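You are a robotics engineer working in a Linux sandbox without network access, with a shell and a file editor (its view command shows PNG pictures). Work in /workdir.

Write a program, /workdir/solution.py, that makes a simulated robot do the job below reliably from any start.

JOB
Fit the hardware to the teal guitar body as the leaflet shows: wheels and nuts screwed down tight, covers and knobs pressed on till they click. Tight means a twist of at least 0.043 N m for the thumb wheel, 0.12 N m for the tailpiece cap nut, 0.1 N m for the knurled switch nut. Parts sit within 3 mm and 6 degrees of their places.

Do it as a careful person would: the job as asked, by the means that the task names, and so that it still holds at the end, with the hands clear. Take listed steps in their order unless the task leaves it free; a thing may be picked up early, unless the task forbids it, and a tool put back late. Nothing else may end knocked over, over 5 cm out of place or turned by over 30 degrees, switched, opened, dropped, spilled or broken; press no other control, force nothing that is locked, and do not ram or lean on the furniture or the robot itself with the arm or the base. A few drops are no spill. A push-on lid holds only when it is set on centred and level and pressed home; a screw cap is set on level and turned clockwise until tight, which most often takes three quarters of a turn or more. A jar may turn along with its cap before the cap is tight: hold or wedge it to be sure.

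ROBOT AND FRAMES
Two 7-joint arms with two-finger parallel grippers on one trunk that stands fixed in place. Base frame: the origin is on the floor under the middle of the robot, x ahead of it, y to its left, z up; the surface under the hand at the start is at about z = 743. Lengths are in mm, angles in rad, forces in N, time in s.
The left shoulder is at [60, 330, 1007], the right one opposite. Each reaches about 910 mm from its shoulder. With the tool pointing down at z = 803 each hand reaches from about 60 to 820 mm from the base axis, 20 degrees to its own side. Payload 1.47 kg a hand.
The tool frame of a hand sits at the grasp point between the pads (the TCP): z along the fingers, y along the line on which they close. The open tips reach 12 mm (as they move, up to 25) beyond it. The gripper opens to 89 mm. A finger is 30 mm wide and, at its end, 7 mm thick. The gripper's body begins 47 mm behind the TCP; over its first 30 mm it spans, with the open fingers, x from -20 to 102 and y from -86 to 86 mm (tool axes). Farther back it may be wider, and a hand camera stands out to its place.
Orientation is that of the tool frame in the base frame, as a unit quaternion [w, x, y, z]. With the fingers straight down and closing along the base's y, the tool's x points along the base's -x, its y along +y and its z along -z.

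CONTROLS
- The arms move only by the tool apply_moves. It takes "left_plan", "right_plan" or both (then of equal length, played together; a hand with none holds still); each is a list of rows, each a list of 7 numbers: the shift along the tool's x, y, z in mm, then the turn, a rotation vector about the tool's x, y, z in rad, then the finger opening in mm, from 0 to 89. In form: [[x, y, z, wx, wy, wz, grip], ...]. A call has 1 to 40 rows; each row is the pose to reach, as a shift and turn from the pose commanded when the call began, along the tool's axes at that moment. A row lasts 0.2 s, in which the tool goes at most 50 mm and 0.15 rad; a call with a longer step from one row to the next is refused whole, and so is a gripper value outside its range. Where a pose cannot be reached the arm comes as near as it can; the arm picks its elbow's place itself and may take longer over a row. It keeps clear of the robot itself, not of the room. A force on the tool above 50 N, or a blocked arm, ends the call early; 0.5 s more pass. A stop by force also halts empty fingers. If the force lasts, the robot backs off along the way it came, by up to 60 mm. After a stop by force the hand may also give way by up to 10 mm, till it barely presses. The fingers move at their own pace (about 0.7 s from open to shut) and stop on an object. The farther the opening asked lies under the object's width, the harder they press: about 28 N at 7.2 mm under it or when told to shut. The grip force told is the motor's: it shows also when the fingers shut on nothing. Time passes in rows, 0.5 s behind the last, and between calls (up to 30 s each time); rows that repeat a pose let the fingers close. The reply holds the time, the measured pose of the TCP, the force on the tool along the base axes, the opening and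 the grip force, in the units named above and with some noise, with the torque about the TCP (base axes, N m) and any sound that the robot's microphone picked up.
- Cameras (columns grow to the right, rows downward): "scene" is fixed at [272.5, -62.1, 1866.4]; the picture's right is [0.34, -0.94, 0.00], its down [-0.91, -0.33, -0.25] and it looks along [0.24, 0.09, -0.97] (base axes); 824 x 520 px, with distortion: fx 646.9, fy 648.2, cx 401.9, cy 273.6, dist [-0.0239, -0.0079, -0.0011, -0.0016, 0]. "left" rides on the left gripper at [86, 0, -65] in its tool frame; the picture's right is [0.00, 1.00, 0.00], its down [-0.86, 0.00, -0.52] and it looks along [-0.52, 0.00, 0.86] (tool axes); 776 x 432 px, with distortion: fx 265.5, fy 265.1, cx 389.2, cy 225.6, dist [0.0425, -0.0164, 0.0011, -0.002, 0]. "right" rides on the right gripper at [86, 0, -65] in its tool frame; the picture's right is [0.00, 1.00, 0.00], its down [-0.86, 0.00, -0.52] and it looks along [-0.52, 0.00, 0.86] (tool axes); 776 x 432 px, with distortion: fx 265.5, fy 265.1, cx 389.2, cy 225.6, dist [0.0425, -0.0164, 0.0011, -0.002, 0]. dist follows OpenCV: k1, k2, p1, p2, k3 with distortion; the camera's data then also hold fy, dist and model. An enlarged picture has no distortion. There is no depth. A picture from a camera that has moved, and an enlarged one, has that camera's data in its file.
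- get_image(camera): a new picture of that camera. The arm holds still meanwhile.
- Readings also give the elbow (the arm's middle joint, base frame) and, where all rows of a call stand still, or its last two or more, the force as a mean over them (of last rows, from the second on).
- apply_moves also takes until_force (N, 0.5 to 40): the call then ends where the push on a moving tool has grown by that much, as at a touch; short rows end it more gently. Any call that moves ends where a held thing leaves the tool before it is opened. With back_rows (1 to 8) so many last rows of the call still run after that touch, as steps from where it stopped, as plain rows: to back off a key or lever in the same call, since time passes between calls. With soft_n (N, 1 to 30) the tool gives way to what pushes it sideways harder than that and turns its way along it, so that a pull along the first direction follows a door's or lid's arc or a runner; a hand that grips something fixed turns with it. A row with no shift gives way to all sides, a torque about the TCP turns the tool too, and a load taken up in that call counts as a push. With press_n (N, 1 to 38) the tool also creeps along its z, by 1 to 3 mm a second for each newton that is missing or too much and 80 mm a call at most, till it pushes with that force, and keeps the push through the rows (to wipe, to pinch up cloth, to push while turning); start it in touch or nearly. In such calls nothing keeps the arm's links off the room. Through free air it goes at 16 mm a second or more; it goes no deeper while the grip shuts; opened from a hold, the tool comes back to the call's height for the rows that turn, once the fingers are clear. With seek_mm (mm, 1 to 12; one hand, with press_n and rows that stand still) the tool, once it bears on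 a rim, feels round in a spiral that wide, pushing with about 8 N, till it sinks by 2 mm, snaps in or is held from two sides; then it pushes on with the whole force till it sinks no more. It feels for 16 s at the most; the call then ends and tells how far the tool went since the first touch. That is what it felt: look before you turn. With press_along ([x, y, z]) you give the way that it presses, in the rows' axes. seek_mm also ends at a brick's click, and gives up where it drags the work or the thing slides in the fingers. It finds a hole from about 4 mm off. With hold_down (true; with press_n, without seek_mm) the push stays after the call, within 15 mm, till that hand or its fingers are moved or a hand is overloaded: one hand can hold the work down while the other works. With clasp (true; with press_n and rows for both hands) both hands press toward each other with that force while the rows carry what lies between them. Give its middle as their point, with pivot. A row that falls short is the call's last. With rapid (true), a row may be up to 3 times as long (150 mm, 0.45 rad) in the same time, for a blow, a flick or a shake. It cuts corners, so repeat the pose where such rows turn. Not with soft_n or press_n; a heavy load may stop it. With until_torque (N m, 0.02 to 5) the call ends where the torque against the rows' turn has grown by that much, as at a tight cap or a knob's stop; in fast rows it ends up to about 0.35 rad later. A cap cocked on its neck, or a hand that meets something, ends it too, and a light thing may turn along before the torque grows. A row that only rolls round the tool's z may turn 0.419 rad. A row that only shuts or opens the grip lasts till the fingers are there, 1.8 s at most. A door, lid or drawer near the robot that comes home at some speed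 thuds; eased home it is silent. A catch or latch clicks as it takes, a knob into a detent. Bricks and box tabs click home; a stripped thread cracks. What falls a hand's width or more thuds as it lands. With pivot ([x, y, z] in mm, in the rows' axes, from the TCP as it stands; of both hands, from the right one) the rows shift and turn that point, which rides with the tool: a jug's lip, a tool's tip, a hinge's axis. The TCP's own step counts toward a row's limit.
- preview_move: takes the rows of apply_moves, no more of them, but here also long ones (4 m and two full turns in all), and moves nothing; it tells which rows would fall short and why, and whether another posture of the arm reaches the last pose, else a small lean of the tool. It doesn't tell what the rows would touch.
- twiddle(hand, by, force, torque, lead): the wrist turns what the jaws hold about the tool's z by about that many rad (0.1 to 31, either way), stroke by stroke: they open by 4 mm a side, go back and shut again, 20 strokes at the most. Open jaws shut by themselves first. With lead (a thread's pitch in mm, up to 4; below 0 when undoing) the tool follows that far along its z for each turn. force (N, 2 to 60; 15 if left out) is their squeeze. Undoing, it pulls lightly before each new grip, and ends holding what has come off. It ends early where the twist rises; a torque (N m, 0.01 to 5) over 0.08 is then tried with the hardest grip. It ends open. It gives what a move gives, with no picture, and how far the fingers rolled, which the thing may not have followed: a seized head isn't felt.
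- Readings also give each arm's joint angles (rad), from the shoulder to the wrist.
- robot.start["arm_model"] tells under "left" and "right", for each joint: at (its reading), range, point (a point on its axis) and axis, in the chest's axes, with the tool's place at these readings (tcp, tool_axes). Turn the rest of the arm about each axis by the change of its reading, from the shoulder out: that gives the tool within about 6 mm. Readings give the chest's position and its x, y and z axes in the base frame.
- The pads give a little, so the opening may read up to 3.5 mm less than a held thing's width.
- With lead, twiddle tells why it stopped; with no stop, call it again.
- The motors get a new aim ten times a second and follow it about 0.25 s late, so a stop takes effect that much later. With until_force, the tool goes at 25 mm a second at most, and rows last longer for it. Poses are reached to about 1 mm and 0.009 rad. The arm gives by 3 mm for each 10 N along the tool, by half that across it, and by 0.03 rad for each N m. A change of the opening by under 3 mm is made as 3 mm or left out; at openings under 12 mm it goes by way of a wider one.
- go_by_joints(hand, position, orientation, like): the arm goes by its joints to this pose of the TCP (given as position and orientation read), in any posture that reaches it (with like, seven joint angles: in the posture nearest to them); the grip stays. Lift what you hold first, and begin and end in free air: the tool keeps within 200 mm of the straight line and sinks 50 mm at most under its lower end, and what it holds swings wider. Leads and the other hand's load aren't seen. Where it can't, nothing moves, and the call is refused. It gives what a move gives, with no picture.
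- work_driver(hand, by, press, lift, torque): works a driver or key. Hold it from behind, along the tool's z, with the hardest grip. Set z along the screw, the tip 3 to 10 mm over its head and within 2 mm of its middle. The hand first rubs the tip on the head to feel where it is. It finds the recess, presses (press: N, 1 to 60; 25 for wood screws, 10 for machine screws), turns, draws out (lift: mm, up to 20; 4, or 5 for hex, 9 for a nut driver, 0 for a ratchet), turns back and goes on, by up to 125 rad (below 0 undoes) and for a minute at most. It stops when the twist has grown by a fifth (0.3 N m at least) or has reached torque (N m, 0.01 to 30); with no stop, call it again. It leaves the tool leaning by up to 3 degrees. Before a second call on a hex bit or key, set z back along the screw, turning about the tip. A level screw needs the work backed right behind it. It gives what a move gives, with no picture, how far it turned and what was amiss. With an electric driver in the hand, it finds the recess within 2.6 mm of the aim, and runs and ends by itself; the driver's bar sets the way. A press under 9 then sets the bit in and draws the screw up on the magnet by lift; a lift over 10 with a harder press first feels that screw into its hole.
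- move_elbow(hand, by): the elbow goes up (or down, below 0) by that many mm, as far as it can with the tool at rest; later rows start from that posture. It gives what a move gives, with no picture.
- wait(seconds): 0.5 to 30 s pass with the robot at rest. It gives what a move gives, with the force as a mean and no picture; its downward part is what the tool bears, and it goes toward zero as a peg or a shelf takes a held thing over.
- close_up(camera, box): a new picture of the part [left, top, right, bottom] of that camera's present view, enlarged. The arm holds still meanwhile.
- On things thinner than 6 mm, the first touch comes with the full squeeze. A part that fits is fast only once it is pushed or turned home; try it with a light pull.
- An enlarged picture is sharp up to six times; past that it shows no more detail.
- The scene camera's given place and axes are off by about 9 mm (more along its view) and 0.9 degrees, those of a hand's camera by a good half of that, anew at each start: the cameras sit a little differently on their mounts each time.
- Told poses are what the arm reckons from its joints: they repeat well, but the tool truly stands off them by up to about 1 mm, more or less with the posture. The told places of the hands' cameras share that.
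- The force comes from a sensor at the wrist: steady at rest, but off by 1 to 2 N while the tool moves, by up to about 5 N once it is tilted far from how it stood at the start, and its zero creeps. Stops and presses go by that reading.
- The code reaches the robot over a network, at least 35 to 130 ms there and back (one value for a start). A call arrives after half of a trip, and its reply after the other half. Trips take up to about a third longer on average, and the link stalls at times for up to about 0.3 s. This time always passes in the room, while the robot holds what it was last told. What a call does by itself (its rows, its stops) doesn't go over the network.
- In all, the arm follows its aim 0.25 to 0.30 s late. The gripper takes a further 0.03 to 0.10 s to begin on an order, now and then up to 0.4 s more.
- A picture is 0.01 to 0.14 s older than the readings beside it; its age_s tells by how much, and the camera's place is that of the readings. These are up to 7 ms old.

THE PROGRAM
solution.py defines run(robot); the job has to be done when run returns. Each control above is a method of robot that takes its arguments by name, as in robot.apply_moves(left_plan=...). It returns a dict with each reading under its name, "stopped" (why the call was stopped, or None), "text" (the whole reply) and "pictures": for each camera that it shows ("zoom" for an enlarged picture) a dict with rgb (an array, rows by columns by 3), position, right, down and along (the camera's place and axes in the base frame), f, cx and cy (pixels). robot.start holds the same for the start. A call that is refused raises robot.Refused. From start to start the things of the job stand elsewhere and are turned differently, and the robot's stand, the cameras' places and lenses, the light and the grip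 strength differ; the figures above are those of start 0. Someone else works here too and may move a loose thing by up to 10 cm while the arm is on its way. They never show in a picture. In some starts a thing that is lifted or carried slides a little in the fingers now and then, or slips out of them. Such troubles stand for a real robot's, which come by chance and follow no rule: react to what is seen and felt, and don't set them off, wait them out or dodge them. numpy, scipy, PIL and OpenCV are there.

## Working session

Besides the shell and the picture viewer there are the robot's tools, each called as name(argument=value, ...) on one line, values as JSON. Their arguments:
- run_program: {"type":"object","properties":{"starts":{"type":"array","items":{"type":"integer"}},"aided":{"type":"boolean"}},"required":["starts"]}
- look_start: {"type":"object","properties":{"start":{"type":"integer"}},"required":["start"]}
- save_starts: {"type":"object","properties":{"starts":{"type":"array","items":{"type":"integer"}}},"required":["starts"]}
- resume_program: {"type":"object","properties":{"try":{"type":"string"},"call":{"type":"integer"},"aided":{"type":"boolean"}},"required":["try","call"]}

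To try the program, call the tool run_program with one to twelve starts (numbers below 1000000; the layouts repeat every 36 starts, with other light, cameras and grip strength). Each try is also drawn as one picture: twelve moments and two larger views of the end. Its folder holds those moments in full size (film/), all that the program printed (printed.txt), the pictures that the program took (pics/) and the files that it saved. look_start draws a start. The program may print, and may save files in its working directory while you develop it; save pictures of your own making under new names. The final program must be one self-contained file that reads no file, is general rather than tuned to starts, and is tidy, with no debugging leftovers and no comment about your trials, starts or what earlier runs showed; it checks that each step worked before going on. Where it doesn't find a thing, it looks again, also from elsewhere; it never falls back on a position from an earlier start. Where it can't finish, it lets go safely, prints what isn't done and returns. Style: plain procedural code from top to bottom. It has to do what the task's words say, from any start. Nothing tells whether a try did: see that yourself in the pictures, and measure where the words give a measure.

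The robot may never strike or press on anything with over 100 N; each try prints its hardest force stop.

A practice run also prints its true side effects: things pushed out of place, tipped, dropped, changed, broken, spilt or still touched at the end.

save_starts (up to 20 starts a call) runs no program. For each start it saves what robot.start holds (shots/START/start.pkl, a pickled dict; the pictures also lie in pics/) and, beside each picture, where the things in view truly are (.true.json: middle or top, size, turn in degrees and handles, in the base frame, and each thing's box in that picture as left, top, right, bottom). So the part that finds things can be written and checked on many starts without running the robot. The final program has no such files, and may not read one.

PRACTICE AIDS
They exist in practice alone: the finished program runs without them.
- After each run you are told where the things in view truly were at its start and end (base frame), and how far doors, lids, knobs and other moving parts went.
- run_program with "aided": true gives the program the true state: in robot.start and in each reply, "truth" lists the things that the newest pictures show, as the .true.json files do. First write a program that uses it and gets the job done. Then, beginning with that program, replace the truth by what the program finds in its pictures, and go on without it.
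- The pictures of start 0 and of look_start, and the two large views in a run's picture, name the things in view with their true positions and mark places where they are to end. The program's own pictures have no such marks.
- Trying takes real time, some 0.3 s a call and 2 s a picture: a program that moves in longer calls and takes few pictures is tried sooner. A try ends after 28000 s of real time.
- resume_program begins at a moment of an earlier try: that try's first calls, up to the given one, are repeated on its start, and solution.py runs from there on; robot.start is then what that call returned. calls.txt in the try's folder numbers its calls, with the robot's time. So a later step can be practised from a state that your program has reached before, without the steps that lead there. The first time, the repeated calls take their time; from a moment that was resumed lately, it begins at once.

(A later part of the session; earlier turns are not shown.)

```bash
cd /workdir && cat p4.py p5.py
```

```text
# ---------------------------------------------------------------- finding the body and the surroundings

BODY_PLAN = joined(*[FITTINGS[at] for at in CAVITIES], NECK_POCKET, mark(OUTLINE, 0, spacing=8))
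TABLE_BOX = (150, 900, -520, 620)


def body_shape():
    """The body with all that is fitted to it so far."""
    return joined(NECK_POCKET, *FITTINGS.values(), *[carried(PARTS[p.kind].shape, p.on_body) for p in S.fitted])


def body_in(view):
    """The body's pose in a wide picture, or None."""
    z = 786 if S.body is None else S.body[2, 3]
    shape = body_shape()
    for _, T in candidates(flattened(view, z, TABLE_BOX, 2.5), BODY_PLAN, 0, np.arange(-np.pi, np.pi, 0.03), 2, 0.3):
        T = fit([view], shape, T, (10, 10, 10, 0.01, 0.01, 0.05), (6, 5, 4, 3, 2, 1.5))
        share, count = agreement(view, shape, T)
        if share > 0.5 and count > 150:
            return T
    return None


def find_body(hand):
    """Look for the body from above the table, from one place after another."""
    for x, y in ((560, -60), (520, 120), (560, -220), (650, 0), (430, 0)):
        travel(hand, any_heading(hand, (x, y, 1030)))
        T = body_in(look(hand))
        if T is not None:
            return T
    raise Setback("the guitar body is not to be seen")


def body_near(view, shape):
    """The body's pose in a picture from a camera whose mount is not yet known, or None."""
    found = []
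    for z in (0, -7, 7, -14, 14):
        nearby = np.array([shifted(S.body, (x, y, z)) for x in np.arange(-24, 25, 1.5) for y in np.arange(-24, 25, 1.5)])
        T = fit([view], shape, best_of(view, shape, nearby, 4), (10, 10, 10, 0.02, 0.02, 0.03), (4, 4, 3, 3, 2, 1.5, 1))
        found.append((agreement(view, shape, T)[0], T))
        if found[-1][0] > 0.78:
            break
    share, T = max(found, key=lambda one: one[0])
    return T if share > 0.6 else None


def calibrate(hand):
    """Find how the camera truly sits on the hand: turn the wrist above the body, then touch its top once."""
    use(hand)
    spot = apply(S.body, (0, 70, 115))
    shape, views = body_shape(), []
    ahead = bearing(hand, frame(spot)) - np.pi
    for place, turn in ((apply(S.body, (0, -40, 115)), 0), (spot, 0), (spot, -2.1), (spot, 2.1)):
        travel(hand, [pointing_down(place, ahead + turn * share) for share in (1, 0.8, 0.6)], opening=89)
        view = look(hand, apply(S.tool[hand], [(30, -165, 115), (30, 165, 115)]))
        T = body_near(view, shape)
        if T is None:
            raise Setback("the body's edges are not where they were")
        view.from_body = inv(T) @ view.camera
        views.append(view)

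    def misfit(x):
        body, mount = S.body @ frame(x[:3], x[3:6]), frame(x[6:9], x[9:])
        gaps = [inv(body @ view.from_body) @ view.told @ mount for view in views]
        return np.concatenate([np.r_[G[:3, 3], 150 * turn_of(G)] for G in gaps] + [x[6:] / MOUNT_SLACK * 0.1])

    x = least_squares(misfit, np.zeros(12), x_scale=[1, 1, 1, 0.01, 0.01, 0.01] * 2).x
    for view in views:
        view.camera = view.told @ frame(x[6:9], x[9:])
    body = fit(views, shape, S.body @ frame(x[:3], x[3:6]), (10, 10, 10, 0.02, 0.02, 0.03), (1.5, 1, 0.8),
               mount_slack=MOUNT_SLACK)
    if min(agreement(view, shape, body)[0] for view in views) < 0.6:
        raise Setback("the pictures of the body do not agree")
    above = pointing_down(apply(body, (0, 70, 25 + 22)), ahead)
    S.opening[hand] = 19
    move(hand, pointing_down(spot, ahead), step=20)
    move(hand, above, step=20, rest=1)
    if not lower(hand, 44, force=2, step=1):
        raise Setback("the fingers did not feel the body's top")
    pause(hand)
    touch = apply(S.tool[hand], (0, 0, tip_reach(width(hand))))
    move(hand, above, step=10)
    higher = apply(inv(body), touch)[2] * UP
    S.mount[hand] = inv(views[0].tool) @ shifted(views[0].camera, higher)
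    S.body = S.body_by[hand] = shifted(body, higher)


def find_leaflet(view):
    """The white leaflet leans back behind the body. Tells how clearly its foot and sides show, and its pose."""
    up, half = np.array([np.sin(LEAFLET.lean), 0, np.cos(LEAFLET.lean)]), LEAFLET.width / 2
    foot = [((0, y, 0) + 4 * up, (-7, y, 0)) for y in np.linspace(8 - half, half - 8, 24)]
    sides = [((0, side * (half - 5), 0) + h * up, (0, side * (half + 5), 0) + h * up)
             for side in (-1, 1) for h in np.linspace(8, 200, 12)]
    pairs = np.array(foot + sides)
    red = np.where(unblocked(view), np.log(cv2.blur(view.rgb[..., 0], (2, 2)) + np.float32(30)), np.nan)
    places = np.array([(S.body[0, 3] + x, S.body[1, 3] + y, table_z())
                       for x in np.arange(150, 391, 4) for y in np.arange(-150, 151, 5)])
    found = []
    for yaw in np.arange(-0.3, 0.31, 0.02):
        pixels = project(view, places[:, None, None] + apply(level((0, 0, 0), yaw), pairs))
        inside, outside = (np.where(in_picture(view, pixels[:, :, k]), sample(red, pixels[:, :, k]), np.nan) for k in (0, 1))
        paper = inside > np.nanpercentile(red, 85)
        score = np.nansum(np.where(paper, np.minimum(inside - outside, 0.3), 0 * inside - 0.15), axis=1) / 0.3 / len(pairs)
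        found.append((score.max(), level(places[score.argmax()], yaw)))
    return max(found, key=lambda one: one[0])


def find_wall(view):
    """The wall stands along the table's left edge. Tells its y, or None."""
    x, y = S.body[:2, 3]
    flat = flattened(view, table_z(), (x, x + 350, y + 400, y + 850), 3)
    rgb = sample(view.rgb, flat.pixels) + 10.0
    blueness = np.ma.median(np.ma.array(np.log(rgb[..., 2] / rgb[..., 0]), mask=~flat.valid), axis=0)
    drop = (blueness[:-6] - blueness[6:]).filled(0)
    if drop.max() < 0.15:
        return None
    return flat.origin[1] + flat.cell * (np.median(np.flatnonzero(drop > 0.6 * drop.max())) + 3)


def find_mat(view):
    """The mat lies under the body. Tells how clearly it shows, and its pose."""
    T = level(apply(S.body, (0, 20, -BODY_HEIGHT)), yaw_of(S.body))
    nearby = np.array([shifted(T, (x, y, 0)) for x in np.arange(-110, 111, 4) for y in np.arange(-110, 111, 4)])
    T = fit([view], MAT.shape, best_of(view, MAT.shape, nearby, 2), (10, 10, 0.3, 0.001, 0.001, 0.1), (6, 4, 3, 2))
    share, count = agreement(view, MAT.shape, T)
    return share * min(1, count / 170), T


def find_board(view):
    """The peg board is a patch of wood's colour, with other colours all round it. Tells how clearly it shows, and its pose."""
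    flat = flattened(view, table_z() + BOARD.height, TABLE_BOX, 3)
    red, _, blue = sample(view.rgb, flat.pixels).transpose(2, 0, 1) + 10.0
    wood = np.where(flat.valid, red > np.maximum(1.36 * blue, np.median(view.rgb[..., 0])), 0.4).astype(np.float32)
    x, y = np.mgrid[-32:33, -32:33] * flat.cell
    found = []
    for yaw in np.arange(0, np.pi, 0.05):
        spun = (x + 1j * y) * np.exp(-1j * yaw)
        beyond = np.maximum(abs(spun.real) - BOARD.length / 2, abs(spun.imag) - BOARD.width / 2)
        inside, around = (beyond < 0) & (beyond > -25), (beyond > 0) & (beyond < 12)
        score = cv2.filter2D(wood, -1, inside / inside.sum() - around / around.sum())
        place = flat.origin + flat.cell * np.array(np.unravel_index(score.argmax(), score.shape))
        found.append((score.max(), level((*place, table_z()), yaw)))
    score, T = max(found, key=lambda one: one[0])
    T = fit([view], BOARD.shape, T, (3, 3, 0.3, 0.001, 0.001, 0.05), (3, 2, 1.5))
    return agreement(view, BOARD.shape, T)[0] * (score > 0.65), T


def note_surroundings(view):
    """Whatever of mat, peg board, leaflet and wall a wide picture shows well, or better than it was seen before."""
    for name, finder in (("mat", find_mat), ("board", find_board), ("leaflet", find_leaflet)):
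        clearness, T = finder(view)
        if clearness > min(S.clearest.get(name, 0.4), 0.95):
            S.clearest[name] = clearness
            setattr(S, name, T)
    if not S.wall_seen and (wall := find_wall(view)) is not None:
        S.wall, S.wall_seen = wall, True


# ---------------------------------------------------------------- finding the parts

PEDESTALS = {"switch ring": 7, "switch nut": 5}  # how high these two stand on the peg board
FAINT = ("saddle bridge", "tailpiece")  # bright metal with chamfers: their edges show poorly


def is_small(kind):
    return PARTS[kind].length < 50


def is_upright(kind):
    return PARTS[kind].upright == kind


def on_side(kind):
    return kind.endswith("side")


def kinds_to_tell_apart(small):
    """The kinds that may be lying about; one that has gone missing on its side and head, too.

    Knobs are told apart by colour, after their shape is found.
    """
    kinds = [kind.replace("black", "gold") for kind, part in PARTS.items()
             if is_small(kind) == small and still_loose(part.upright) and (is_upright(kind) or part.upright == S.missing)]
    return list(dict.fromkeys(kinds))


def new_part(kind, pose, clearness, on_body=None):
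    return Bag(kind=kind, pose=pose, clearness=clearness, on_body=on_body)


def covers(part, place, margin):
    x, y, _ = apply(inv(pose_of(part)), place)
    size = PARTS[part.kind]
    return abs(x) < size.length / 2 + margin and abs(y) < size.width / 2 + margin


def bearing_map(kind):
    """Heights of what a part of this kind may lie on."""
    return obstacle_map(with_loose=False) if PARTS[kind].upright == S.missing else ground_map()


def on_pedestal(kind, z):
    return kind in PEDESTALS and abs(z - table_z() - BOARD.height - PEDESTALS[kind]) < 0.5


def levels_under(kind, T, heights):
    """The heights at which a part may rest there."""
    at = cells(apply(T, underside(kind, 2)))
    levels = []
    for z in np.unique(heights[at[:, 0], at[:, 1]]):
        if z < table_z() + 75 and not (levels and z < levels[-1] + 1.5):
            levels.append(float(z))
    if kind in PEDESTALS and any(abs(z - table_z() - BOARD.height) < 0.5 for z in levels):
        levels.append(table_z() + BOARD.height + PEDESTALS[kind])
    return levels


def resting(kind, place, yaw, heights):
    """The pose in which a part comes to rest at a place, leaning on whatever lies under it."""
    points = underside(kind, -0.5)
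    at = cells(apply(level((*place, 0), yaw), points))
    under = heights[at[:, 0], at[:, 1]] - points[:, 2]
    slope_x, slope_y, z = linprog(UP, -np.c_[points[:, :2], np.ones(len(points))], -under, bounds=(None, None)).x
    return level((*place, z), yaw) @ frame(turn=(np.arctan(slope_y), -np.arctan(slope_x), 0))


def ways_to_rest(view, kind, T, heights):
    """Poses in which a part may rest that looks as if it lay level at T, at or near a step in the ground."""
    face, eye, poses = PARTS[kind].face * UP, view.camera[:3, 3], []
    sight = apply(T, face) - eye
    for doubt in ((0, 0), *circle(2.5, 4)):
        rest = T
        for _ in range(2):
            rest = resting(kind, rest[:2, 3] + doubt, yaw_of(T), heights)
            top = apply(rest, face)
            rest = shifted(rest, eye + sight * (top[2] - eye[2]) / sight[2] - top)
        fits = tilt_of(rest) < 0.6 and abs(rest[2, 3] - T[2, 3]) < 3 + 0.3 * PARTS[kind].length
        if fits and not any(abs(one[2, 3] - rest[2, 3]) + 20 * norm(one[:3, 2] - rest[:3, 2]) < 1.2 for one in poses):
            poses.append(rest)
    return poses


def clearness(view, kind, T):
    """How well a close-up shows a part at T. What a busy background would match by chance does not count."""
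    shape, within = PARTS[kind].shape, 0.4 if kind in FAINT else 0.25
    share, count = agreement(view, shape, T, within)
    if share > 0.4:
        chance = np.median([agreement(view, shape, T @ frame((*off, 0)), within)[0] for off in circle(2.6, 5)])
        share -= max(0, chance - 0.25)
    return share * min(1, count / 0.6 / max(1, len(telling(facing_edges(view, shape, T)))))


def settled(views, kind, T, lift, tilt):
    """A part's pose settled on close-ups, as (clearness, kind, pose). It may lie that much higher or more tilted."""
    turns = (1e-4, 0.15, 0.1) if on_side(kind) else (tilt, tilt, 1e-4 if is_round(kind) else 0.1)
    T = fit(views, PARTS[kind].shape, T, (5, 5, lift, *turns), (2, 1.5, 1, 0.8, 0.6, 0.5, 0.4))
    return np.mean([clearness(view, kind, T) for view in views]), kind, T


def sightings(view, kind, near, radius, any_way):
    """The ways in which a part of this kind could lie near that pose in a close-up, as (clearness, kind, pose).

    A part on its side is turned about as at that pose, unless it may lie any way round.
    """
    size, heights, found = PARTS[kind], bearing_map(kind), []
    around = near[:2, 3] if on_side(kind) else None
    fans = [[0]] if is_round(kind) else [yaw_of(near) + np.arange(-0.3, 0.31, 0.03)]
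    if on_side(kind) and any_way:
        fans = np.linspace(-np.pi, np.pi, 64, endpoint=False).reshape(8, 8)
    (x, y, _), half = near[:3, 3], radius + max(size.length, size.width) / 2 + size.height + 4
    for z in levels_under(kind, near, heights):
        flat = flattened(view, z, (x - half, x + half, y - half, y + half), 0.5 if is_small(kind) else 0.7)
        matches = [candidates(flat, size.shape, size.face, yaws, 8, 0.15, around) for yaws in fans]
        for T in sum(([T for _, T in some if apart(T, near) < radius][:2] for some in matches), []):
            if levels_under(kind, T, heights) == [z] or on_pedestal(kind, z) or on_side(kind):
                found.append(settled([view], kind, T, 0.6, 0.004))
            else:
                found += [settled([view], kind, rest, 0.6, 0.04) for rest in ways_to_rest(view, kind, T, heights)]
    return found


def likeliest(views, found):
    """The part that the best of some sightings stands for; None if it is not clear enough."""
    share, kind, T = max(found, key=lambda one: one[0], default=(0, None, None))
    if share < 0.52:
        return None
    if "knob" in kind:
        spots = np.c_[circle(10.5 if is_round(kind) else 4), np.full(32, PARTS[kind].height - 0.6)]
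        red, _, blue = np.median([colour_at(view, T, spots) for view in views], axis=0)
        kind = ("gold " if (red - blue) / (red + blue + 20) > 0.38 else "black ") + kind.split(" ", 1)[1]
    return new_part(kind, T, share)


def in_sight(heights, place, eye):
    return headroom(heights, np.eye(4), np.linspace(place, eye, 80)) > 0


def hand_for(place):
    return "left" if place[1] > 90 else "right"


def views_around(part):
    """Close-ups of a loose part from up to three sides."""
    middle = apply(part.pose, PARTS[part.kind].height / 2 * UP)
    hand, ground, heights, views = hand_for(middle), widened(ground_map(), 7), widened(obstacle_map(), 10), []
    ahead, points = bearing(hand, part.pose) + np.pi, gripper_points(89)
    use(hand)
    for turns in ((2.1, 1.7, 2.5, 1.3), (0, 0.4, -0.4, 0.8, -0.8), (-2.1, -1.7, -2.5, -1.3)):
        goals = [pointing_down(middle, ahead + turn, pitch) @ frame((0, 0, -75)) for pitch in (0, -0.3, 0.3, 0.6) for turn in turns]
        goals = [shifted(T, max(0, 15 - headroom(heights, T, points)) * UP) for T in goals]
        goals = [T for T in goals if within_reach(hand, T) and T[2, 3] < middle[2] + 160
                 and in_sight(ground, part.pose[:3, 3] + 4 * UP, (T @ S.mount[hand])[:3, 3])]
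        try:
            travel(hand, goals, opening=89)
        except NoWay:
            continue
        views.append(look(hand, corners_of(part.kind, part.pose, 18)))
    return views


def examine(part):
    """From one side, a fallen part is easily mistaken. Look at it from several, and note what is there, if anything."""
    views, guesses = views_around(part), []
    for view in views:
        for kind in kinds_to_tell_apart(is_small(part.kind)):
            guesses += sorted(sightings(view, kind, part.pose, 20, True), key=lambda one: -one[0])[:3]
    seen = likeliest(views, [settled(views, kind, T, 1.5, 0.1) for share, kind, T in guesses if share > 0.4])
    if seen is not None and not is_known(seen):
        S.loose.append(seen)


def matches_in(flat, kind):
    """Where a flattened wide picture looks like a part of this kind, as (score, pose)."""
    size, small = PARTS[kind], is_small(kind)
    yaws = [0] if is_round(kind) else np.arange(0, np.pi, 0.2 if small else 0.07)
    if not on_side(kind):
        return candidates(flat, size.shape, size.face, yaws, 20, 0.48 if small else 0.4)
    found, half, step = [], 70, round(80 / flat.cell)
    for i, j in np.argwhere(cv2.dilate(flat.valid.astype(np.uint8), np.ones((step, step)))[::step, ::step]):
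        x, y = flat.origin + flat.cell * step * np.array([i, j])
        tile = flattened(flat.view, flat.z, (x - half, x + half, y - half, y + half), flat.cell)
        found += [(score, T) for score, T in candidates(tile, size.shape, size.face, yaws, 3, 0.4, (x, y))
                  if abs(T[:2, 3] - (x, y)).max() < 45]
    return found


def spots_in(view):
    """Where a wide picture may show a part, as (kind, pose): the table first, there long parts first, the likeliest first."""
    (x, y, z), spots = view.camera[:3, 3], []
    reach = 1.1 * (z - table_z())
    box = (max(x - reach, 150), min(x + reach, 920), max(y - reach, -560), min(y + reach, S.wall - 20))
    ground = ground_map()
    for height in (table_z(), S.body[2, 3]):
        flat = flattened(view, height, box, 1.2)
        for kind in kinds_to_tell_apart(False) + kinds_to_tell_apart(True):
            spots += [(height, is_small(kind), -score, kind, T) for score, T in matches_in(flat, kind)
                      if abs(ground[tuple(cells(T[:3, 3]))] - height) < 20]
    return [spot[3:] for spot in sorted(spots, key=lambda spot: spot[:3])]


def explained(view, kind, T):
    """Whether something known accounts for what the view shows at this spot."""
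    place, eye = apply(T, PARTS[kind].face * UP), view.camera[:3, 3]
    for part in S.loose + S.fitted:
        top = pose_of(part)[2, 3] + PARTS[part.kind].face
        if covers(part, eye + (place - eye) * (top - eye[2]) / (place[2] - eye[2]), 5):
            return True
    if S.leaflet is not None:
        x, y, _ = apply(inv(S.leaflet), place)
        if x > 0 and abs(y) < LEAFLET.width / 2:
            return True
    on_body = apply(inv(S.body), place)
    return on_body[2] > -20 and any(norm(on_body[:2] - at) < 9 for at in FITTINGS if at not in CAVITIES)


def still_loose(kind):
    """How many parts of this kind must be lying about."""
    taken = S.fitted + [part for part in S.held.values() if part is not None]
    return sum(step.kind == kind for step in STEPS) - sum(PARTS[part.kind].upright == kind for part in taken)


def forget(part):
    S.loose = [one for one in S.loose if one is not part]


def is_known(part):
    return any(covers(one, part.pose[:3, 3], 0) for one in S.loose + S.fitted)


def survey(hand):
    """Note the surroundings and every loose part that the hand's camera sees from where it is."""
    view = look(hand)
    note_surroundings(view)
    spots, finds = [], []
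    for kind, T in spots_in(view):
        if not explained(view, kind, T) and not any(small == is_small(kind) and apart(T, there) < 14 for small, there in spots):
            spots.append((is_small(kind), T))
            close = look(hand, corners_of(kind, T, 14))
            found = [sightings(close, one, T, 16, True) for one in kinds_to_tell_apart(is_small(kind))]
            part = likeliest([close], sum(found, []))
            if part is not None and not is_known(part):
                S.loose.append(part)
                finds.append(part)
    if S.missing:
        for part in finds:
            forget(part)
        for part in sorted(finds, key=lambda part: -part.clearness):
            if not all_found([S.missing]) or part.clearness > 0.75:
                examine(part)
    for kind in KINDS:
        for part in loose(kind)[still_loose(kind):]:
            if part.clearness < 0.75 or not is_upright(part.kind):
                forget(part)


def loose(kind):
    """The loose parts of this kind that are known, the clearest first."""
    return sorted((part for part in S.loose if PARTS[part.kind].upright == kind), key=lambda part: -part.clearness)


VIEWPOINTS = {"right": [(400, -210), (620, -210), (620, 20)], "left": [(640, 150), (650, 310), (430, 300)]}
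MORE_VIEWPOINTS = [(380, 130, 1010), (540, 260, 960), (380, -20, 1010), (380, -300, 1010), (540, -280, 960), (660, -100, 960)]


def search(places, found):
    """Survey from one place after another, till found() says that it is enough."""
    for x, y, z in places:
        if found():
            break
        place = np.clip(x, 380, 660), np.clip(y, -330, S.wall - 190), z
        hand = hand_for(place)
        use(hand)
        try:
            travel(hand, any_heading(hand, place, pitch=0.3), opening=89)
        except NoWay:
            continue
        survey(hand)


def all_found(kinds=KINDS):
    return all(len(loose(kind)) >= still_loose(kind) for kind in kinds)


def find(kind):
    """A loose part of this kind. If one is missing, look for it: around where it was lost, then all over."""
    if not all_found([kind]) and not S.searched_in_vain:
        S.missing = kind
        x, y = S.lost_at
        places = [(x + dx, y + dy, 960) for dx, dy in ((0, 0), (70, -70), (-70, 70))]
        places += [(x, y, 1010) for hand in HANDS for x, y in VIEWPOINTS[hand]] + MORE_VIEWPOINTS
        search(places, lambda: all_found([kind]))
        if not all_found([kind]):
            S.searched_in_vain = True
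            raise Setback(f"a {kind} is missing")
    if not loose(kind):
        raise Stuck(f"the {kind} is not to be found")
    return max(loose(kind), key=lambda part: part.pose[2, 3] > S.body[2, 3] - 20)  # one on the body may be in the way
```

```bash
cd /workdir && cat p6.py
```

```text
# ---------------------------------------------------------------- taking a part

def grip_pose(kind, turn, pitch, roll, tips, offset=0):
    """The tool in the part's frame. A pitched hand takes the part near the low corner of its pads."""
    T = pointing_down((0, 0, 0), turn, pitch, roll)
    pads = apply(T, (-np.clip(30 * pitch, -7, 7), 0, tip_reach(GRIPS[kind].width)))
    return shifted(T, apply(level((0, 0, 0), turn), (offset, 0, tips)) - pads)


def turns_of(kind):
    """Turns about its own axis that leave a part looking the same."""
    return np.arange(0, 2 * np.pi, np.pi / 12 if is_round(kind) else np.pi)


def strain(hand, T, rise):
    """What it costs the arm to work at T and up to rise above it; None if it cannot."""
    angle = wrist_angle(hand, T)
    if abs(angle) > 2.5 or not within_reach(hand, T) or not within_reach(hand, shifted(T, rise * UP), spare=10):
        return None
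    return 4 * abs(angle + 0.4 * (hand == "left"))


def seat_turns(hand, step, in_hand, heights):
    """The turns at which the hand can bring the part to its seat, as (cost, turn), the best first."""
    points, found = gripper_points(GRIPS[step.kind].width + 8), []
    for turn in turns_of(step.kind):
        T = S.body @ level((*step.at, step.taken - 0.5), turn) @ inv(in_hand)
        cost = strain(hand, T, step.entry + 30 - step.taken)
        if cost is not None and headroom(heights, T, points) > 0.3:
            found.append((cost, turn))
    return sorted(found)


def righting(kind, in_hand):
    """The tool's lean that brings a held part nearest to upright, as (the part's tilt then, the lean)."""
    poses = [pointing_down((0, 0, 0), 0, pitch) for pitch in ([np.arcsin(in_hand[0, 2])] if is_upright(kind) else [-0.5, 0.95])]
    return min(((np.arccos(np.clip((T @ in_hand @ PARTS[kind].rest)[2, 2], -1, 1)), T) for T in poses), key=lambda one: one[0])


def sequel_cost(hand, kind, step, turn, pitch, heights):
    """What it costs to seat the part after such a grasp, or to right it if it has fallen; None if that cannot be."""
    in_hand = inv(grip_pose(kind, turn, pitch, 0, GRIPS[kind].low + 1))
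    if is_upright(kind):
        seats = seat_turns(hand, step, in_hand, heights)
        return seats[0][0] + 150 * abs(pitch) if seats else None
    gain = np.arccos(PARTS[kind].rest[2, 2]) - righting(kind, in_hand)[0]
    return 150 * (1.5 - gain) + 30 * (pitch < 0)


def shifts_of(kind, pitch):
    """Rolls and offsets that may get the fingers past a neighbour."""
    if is_small(kind):
        return [(0, offset) for offset in ((0,) if pitch else (0, 5, -5, 9, -9))]
    return [(roll, offset) for roll in (0, 0.12, -0.12, 0.24, -0.24) for offset in (0, 12, -12, 24, -24)]


def grasps(hand, part, step):
    """The ways for this hand to take the part so that it can go on with it, the best first."""
    kind, grip, found = part.kind, GRIPS[part.kind], []
    around, top = obstacle_map(without=part), apply(part.pose, PARTS[kind].face * UP)
    maps = {margin: widened(around, margin) for margin in (1, 2, 4, 7)}
    choices = [(maps[margin], grip.width + gap, np.r_[gripper_points(grip.width + gap), gripper_points(grip.width)], cost)
               for margin, gap, cost in ((7, 14, 0), (4, 12, 6), (2, 8, 16), (1, 5, 40))]
    for pitch in (0, 0.15, -0.15, 0.3, -0.3, 0.45, -0.45, 0.6, -0.6) + (() if is_upright(kind) else (0.8, 0.95)):
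        if is_upright(kind) and sum(grasp.cost < 150 * abs(pitch) for grasp in found) > 5:
            break
        sequels = [sequel_cost(hand, kind, step, turn, pitch, maps[2]) for turn in (0, np.pi)]
        for turn, sequel in zip(turns_of(kind), cycle(sequels)):
            options = []
            for roll, offset in shifts_of(kind, pitch) if sequel is not None else []:
                tool = part.pose @ grip_pose(kind, turn, pitch, roll, grip.low, offset)
                if (cost := strain(hand, tool, 70)) is None:
                    continue
                cost += 100 * (not in_sight(around, top + 2 * UP, (tool @ S.mount[hand])[:3, 3] + 10 * UP))
                for heights, opening, points, tightness in choices:
                    rise = max(0, 0.8 - headroom(heights, tool, points))
                    if rise <= grip.high - grip.low:
                        options.append(Bag(cost=cost + sequel + 400 * abs(roll) + 2 * abs(offset) + tightness + 5 * rise,
                                           turn=turn, pitch=pitch, opening=round(opening + 25 * abs(roll), 1),
                                           tool=grip_pose(kind, turn, pitch, roll, grip.low + rise, offset)))
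            found += sorted(options, key=lambda grasp: grasp.cost)[:1]
    return sorted(found, key=lambda grasp: grasp.cost)[:10]


def above(part, grasp, gap):
    """The grasp's tool pose, drawn up till the finger tips are gap above the part."""
    return shifted(pose_of(part) @ grasp.tool, (PARTS[part.kind].height - GRIPS[part.kind].low + gap) * UP)


def lose(part, place):
    """Note that a part has to be looked for, around this place first."""
    forget(part)
    S.lost_at, S.searched_in_vain = place[:2], False


def see_again(hand, part, radius):
    """Correct a loose part's pose from close by, and tell by how much."""
    view = look(hand, corners_of(part.kind, part.pose, radius))
    share, kind, T = settled([view], part.kind, part.pose, 0.6, 0.04)  # it may lean on something that is not on the map
    seen = likeliest([view], [(share - 0.1, kind, T)] + sightings(view, part.kind, part.pose, radius, False))
    if seen is None or seen.kind != part.kind:
        lose(part, part.pose[:3, 3])
        raise Setback(f"the {part.kind} is not where it was")
    change = inv(part.pose) @ seen.pose
    part.pose, part.clearness = seen.pose, max(seen.clearness, part.clearness)
    return norm(change[:3, 3]) + PARTS[part.kind].length / 2 * norm(turn_of(change))


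def approach(part, step):
    """Bring the hand that suits best above the part. Tells the hand and its grasp."""
    options = {hand: grasps(hand, part, step) for hand in HANDS}
    able = [hand for hand in HANDS if options[hand]]
    able.sort(key=lambda hand: options[hand][0].cost + 12 * (hand == "left"))
    for swing, hand in product((None, 0, 0.35, -0.3), able):
        use(hand)
        try:
            if swing is not None:
                swing_elbow(hand, swing)
            k = travel(hand, [above(part, grasp, 40) for grasp in options[hand]], options[hand][0].opening + 10, below=50)
        except NoWay:
            continue
        return hand, options[hand][k]
    lose(part, part.pose[:3, 3])
    raise Setback(f"no hand can get at the {part.kind}")


def take(part, step):
    """Pick the part up. Tells with which hand."""
    for _ in range(4):
        hand, grasp = approach(part, step)
        if see_again(hand, part, 14) < 7:
            break
    else:
        raise Setback(f"the {part.kind} does not lie still")
    grip, S.opening[hand] = GRIPS[part.kind], grasp.opening
    settle_on(hand, above(part, grasp, 4), within=1.5)
    if see_again(hand, part, 7) > 5:
        raise Setback(f"the {part.kind} has moved")
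    settle_on(hand, above(part, grasp, 2))
    z = (part.pose @ grasp.tool)[2, 3]
    for _ in range(2):
        if S.aimed[hand][2, 3] - z < 0.3 or not lower(hand, S.aimed[hand][2, 3] - z):
            break
    else:
        rise(hand, 1.2)
    if S.tool[hand][2, 3] - z > grip.high - grip.low + 1.2:
        lose(part, part.pose[:3, 3])
        raise Setback(f"a finger met something beside the {part.kind}")
    set_opening(hand, round(grip.width - 8, 1))
    pause(hand)
    if abs(width(hand) - grip.width + 0.5) > 2.5:
        shut = width(hand)
        set_opening(hand, grasp.opening)
        raise Setback(f"the fingers shut to {shut:.1f} mm, which is not the {part.kind}")
    in_hand = inv(grip_pose(part.kind, 0 if is_round(part.kind) else grasp.turn, grasp.pitch, 0, 0))
    in_hand[:3, 3] = apply(inv(S.tool[hand]), part.pose[:3, 3]) * (1, 0, 1)
    forget(part)
    S.held[hand], S.in_hand[hand] = part, in_hand
    if rise(hand, 20, step=5)["stopped"]:
        raise Setback(f"the {part.kind} did not come up")
    return hand


def check_hold(hand):
    """Make sure that the part is still between the fingers."""
    part = S.held[hand]
    if width(hand) < GRIPS[part.kind].width - 4.5:
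        S.held[hand] = None
        lose(part, S.tool[hand][:3, 3])
        raise Setback(f"the {part.kind} has slipped out of the fingers")


def let_go(hand):
    part, S.held[hand] = S.held[hand], None
    lose(part, S.tool[hand][:3, 3])
    set_opening(hand, round(GRIPS[part.kind].width + 8, 1))


def lay_aside(hand):
    """Lay the held part on a bare stretch of the body's top. A fallen part is tipped toward upright on the way."""
    part, in_hand = S.held[hand], S.in_hand[hand]
    heights, points, goals = widened(obstacle_map(), 8), carried_points(hand, S.opening[hand]), []
    lean, middle = righting(part.kind, in_hand)[1], in_hand @ frame(PARTS[part.kind].height / 2 * UP)
    for at in CLEARINGS:
        for turn in np.arange(0, 2 * np.pi, np.pi / 6):
            T = level((0, 0, 0), turn) @ lean
            T = shifted(T, apply(S.body, (*at, 0)) - (T @ middle)[:3, 3])
            height = -headroom(heights, T, points)
            if (cost := strain(hand, shifted(T, height * UP), 50)) is not None:
                goals.append((cost + 10 * height, shifted(T, (height + 10) * UP)))
    travel(hand, [T for _, T in sorted(goals, key=lambda goal: goal[0])[:16]], below=10)
    for _ in range(2):
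        lower(hand, 12)
    check_hold(hand)
    T = S.tool[hand] @ middle
    let_go(hand)
    move(hand, S.aimed[hand] @ frame((0, 0, -40)), step=8)
    laid = new_part(PARTS[part.kind].upright, level((*T[:2, 3], S.body[2, 3]), yaw_of(T)), part.clearness)
    if is_upright(part.kind):
        S.loose.append(laid)
    else:
        S.missing = laid.kind
        examine(laid)


# ---------------------------------------------------------------- seating a part

def note_shift(hand, T, least):
    """If this arm finds the body that far from where it lay, it has been moved, and that holds for both arms."""
    change = inv(S.body_by[hand]) @ T
    if norm(change[:2, 3]) + 100 * abs(yaw_of(change)) > least:
        S.body_by = {one: B @ level((*change[:2, 3], 0), yaw_of(change)) for one, B in S.body_by.items()}


def see_body(hand):
    """Correct the body's pose, as this arm reckons it, from a wide picture. Tells whether it lies about where it lay."""
    view, shape, found = look(hand), body_shape(), []
    view.blockers += held_solids(hand)
    for reaches in ((3, 2, 1.5, 1, 0.8), (8, 6, 5, 4, 3, 2, 1.5, 1, 0.8)):
        T = fit([view], shape, S.body_by[hand], (3, 3, 0.4, 0.001, 0.001, 0.02), reaches)
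        found.append((agreement(view, shape, T)[0], T))
    share, T = max(found, key=lambda one: one[0])
    S.body_share = share
    S.body = T if share > 0.45 else S.body_by[hand]
    note_shift(hand, S.body, 2.5)
    return share > 0.45


def follow_body(hand):
    """Look for the body from high above, in case it has been moved."""
    note_shift(hand, find_body(hand), 4)
    S.body = S.body_by[hand]


def held_solids(hand):
    part = S.held[hand]
    if part is None:
        return []
    size = PARTS[part.kind]
    hull = loft(footprint(part.kind, 0.8), [(1, -0.8), (1, size.height + 0.5)], spacing=99)
    return carried(hull, S.tool[hand] @ S.in_hand[hand]).solids


def see_in_hand(hand, view):
    """Correct the held part's pose in the fingers. It may have slid or tipped between the pads."""
    kind = S.held[hand].kind
    shape, spin = PARTS[kind].shape, 1e-4 if is_round(kind) else 0.02
    expected = view.tool @ S.in_hand[hand]
    T = fit([view], shape, expected, (2, 0.6, 0.4, 0.01, 0.03, spin), (1.2, 1, 0.8, 0.6, 0.5, 0.4))
    share = agreement(view, shape, T)[0]
    if share < 0.55 or apart(T, expected) > 1.2:
        found = [(share, T)]
        for z in (0, -3, -6, 3):
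            nearby = np.array([expected @ frame((x, 0, z), (0, tip, 0)) for x in np.arange(-12, 12.1, 0.4)
                               for tip in np.arange(-0.4, 0.41, 0.05)])
            T = fit([view], shape, best_of(view, shape, nearby, 2), (3, 0.6, 3, 0.03, 0.1, spin), (1.2, 1, 0.8, 0.6, 0.5, 0.4))
            found.append((agreement(view, shape, T)[0], T))
        share, T = max(found, key=lambda one: one[0])
    S.last_share = share
    if share < 0.45:
        raise Setback(f"the {kind} does not sit in the fingers as it should")
    S.in_hand[hand] = inv(view.tool) @ T


def aim(hand, step):
    """Measure the held part and its seat in one close-up."""
    check_hold(hand)
    seat = S.body @ level((*step.at, 0), yaw_of(inv(S.body) @ S.tool[hand] @ S.in_hand[hand]))
    view = look(hand, np.r_[corners_of(step.kind, S.tool[hand] @ S.in_hand[hand], 5), corners_of(step.kind, seat, 3)])
    see_in_hand(hand, view)
    view.blockers += held_solids(hand)
    S.body = fit([view], body_shape(), S.body, (0.6, 0.6, 0.1, 2e-4, 2e-4, 2e-4), (1, 0.8, 0.6, 0.5))


def over_seat(hand, step, turn, z, off=(0, 0)):
    """The tool pose that holds the part's underside z above the body at its seat."""
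    return S.body @ level((*np.add(step.at, off), z), turn) @ inv(S.in_hand[hand])


def held_height(hand):
    return apply(inv(S.body), (S.tool[hand] @ S.in_hand[hand])[:3, 3])[2]


def bring(hand, step):
    """Carry the part to above its seat. Tells how it is turned there."""
    for attempt in range(2):
        turns = [turn for _, turn in seat_turns(hand, step, S.in_hand[hand], widened(obstacle_map(), 2))][:10]
        turn = turns[travel(hand, [over_seat(hand, step, turn, step.entry + 12) for turn in turns])]
        check_hold(hand)
        if see_body(hand) or attempt:
            return turn
        follow_body(hand)


def ease_down(hand, step):
    """Lower the part on its seat and give way where the seat guides it. Tells whether the seat has taken it."""
    points, heights = gripper_points(GRIPS[step.kind].width + 8), obstacle_map()
    free, stalls = force_on(hand), 0
    for _ in range(7):
        before = held_height(hand)
        touched = lower(hand, min(before - step.home + 2, headroom(heights, S.tool[hand], points) - 0.5), force=3.5)
        check_hold(hand)
        stalls += before - held_height(hand) < 0.8
        if not touched or stalls > (held_height(hand) > step.taken) or held_height(hand) < step.home + 0.7:
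            break
        sideways = (force_on(hand) - free) * (1, 1, 0)
        if norm(sideways) > 2:
            move(hand, shifted(S.aimed[hand], 0.25 * sideways), until_force=10)
    return held_height(hand) < step.taken


def catch_thread(hand):
    """Give the held part a little turn clockwise and try it with a light pull. Tells whether the thread holds it."""
    start = S.aimed[hand]
    axis = frame((start @ S.in_hand[hand])[:3, 3])
    turns = [axis @ frame((0, 0, -0.5), -angle * UP) @ inv(axis) @ start for angle in np.arange(1, 6) * 0.12]
    play(hand, turns + turns[-1:], until_force=12)
    before = force_on(hand)
    rise(hand, 2.5 + 0.5 * max(0, before[2]))
    check_hold(hand)
    return force_on(hand)[2] < min(before[2], 0) - 2


NUDGES = [(0, 0), (0, 0), (0.5, 0), (-0.5, 0), (0, 0.5), (0, -0.5), (0.9, 0), (-0.9, 0)]


def seat(hand, step):
    """Set the held part on its seat, press it till it clicks if it is of that sort, and let go."""
    turn = bring(hand, step)
    aim(hand, step)
    for nudge in NUDGES:
        settle_on(hand, over_seat(hand, step, turn, step.entry + 4), within=1.5)
        aim(hand, step)
        settle_on(hand, over_seat(hand, step, turn, step.entry + 1.5, nudge), within=0.4)
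        if ease_down(hand, step) and (not step.thread or catch_thread(hand)):
            break
        if move(hand, shifted(S.aimed[hand], (step.entry + 4 - held_height(hand)) * UP), 3, until_force=12)["stopped"]:
            break  # the seat holds it after all
    else:
        raise Setback(f"the {step.kind} does not go on")
    check_hold(hand)
    if step.clicks:
        press(hand, (15, 25))
    let_go(hand)
    rise(hand, 35)


def press(hand, forces):
    """Press straight down, harder and harder, till a click is heard."""
    start, clicks = S.tool[hand], S.clicks
    for force in forces:
        reply = play(hand, [S.aimed[hand]] * 6, press_n=force, press_along=[float(k) for k in -S.aimed[hand][2, :3]])
        if S.clicks > clicks or reply["stopped"] or start[2, 3] - S.tool[hand][2, 3] > 12:
            break
```

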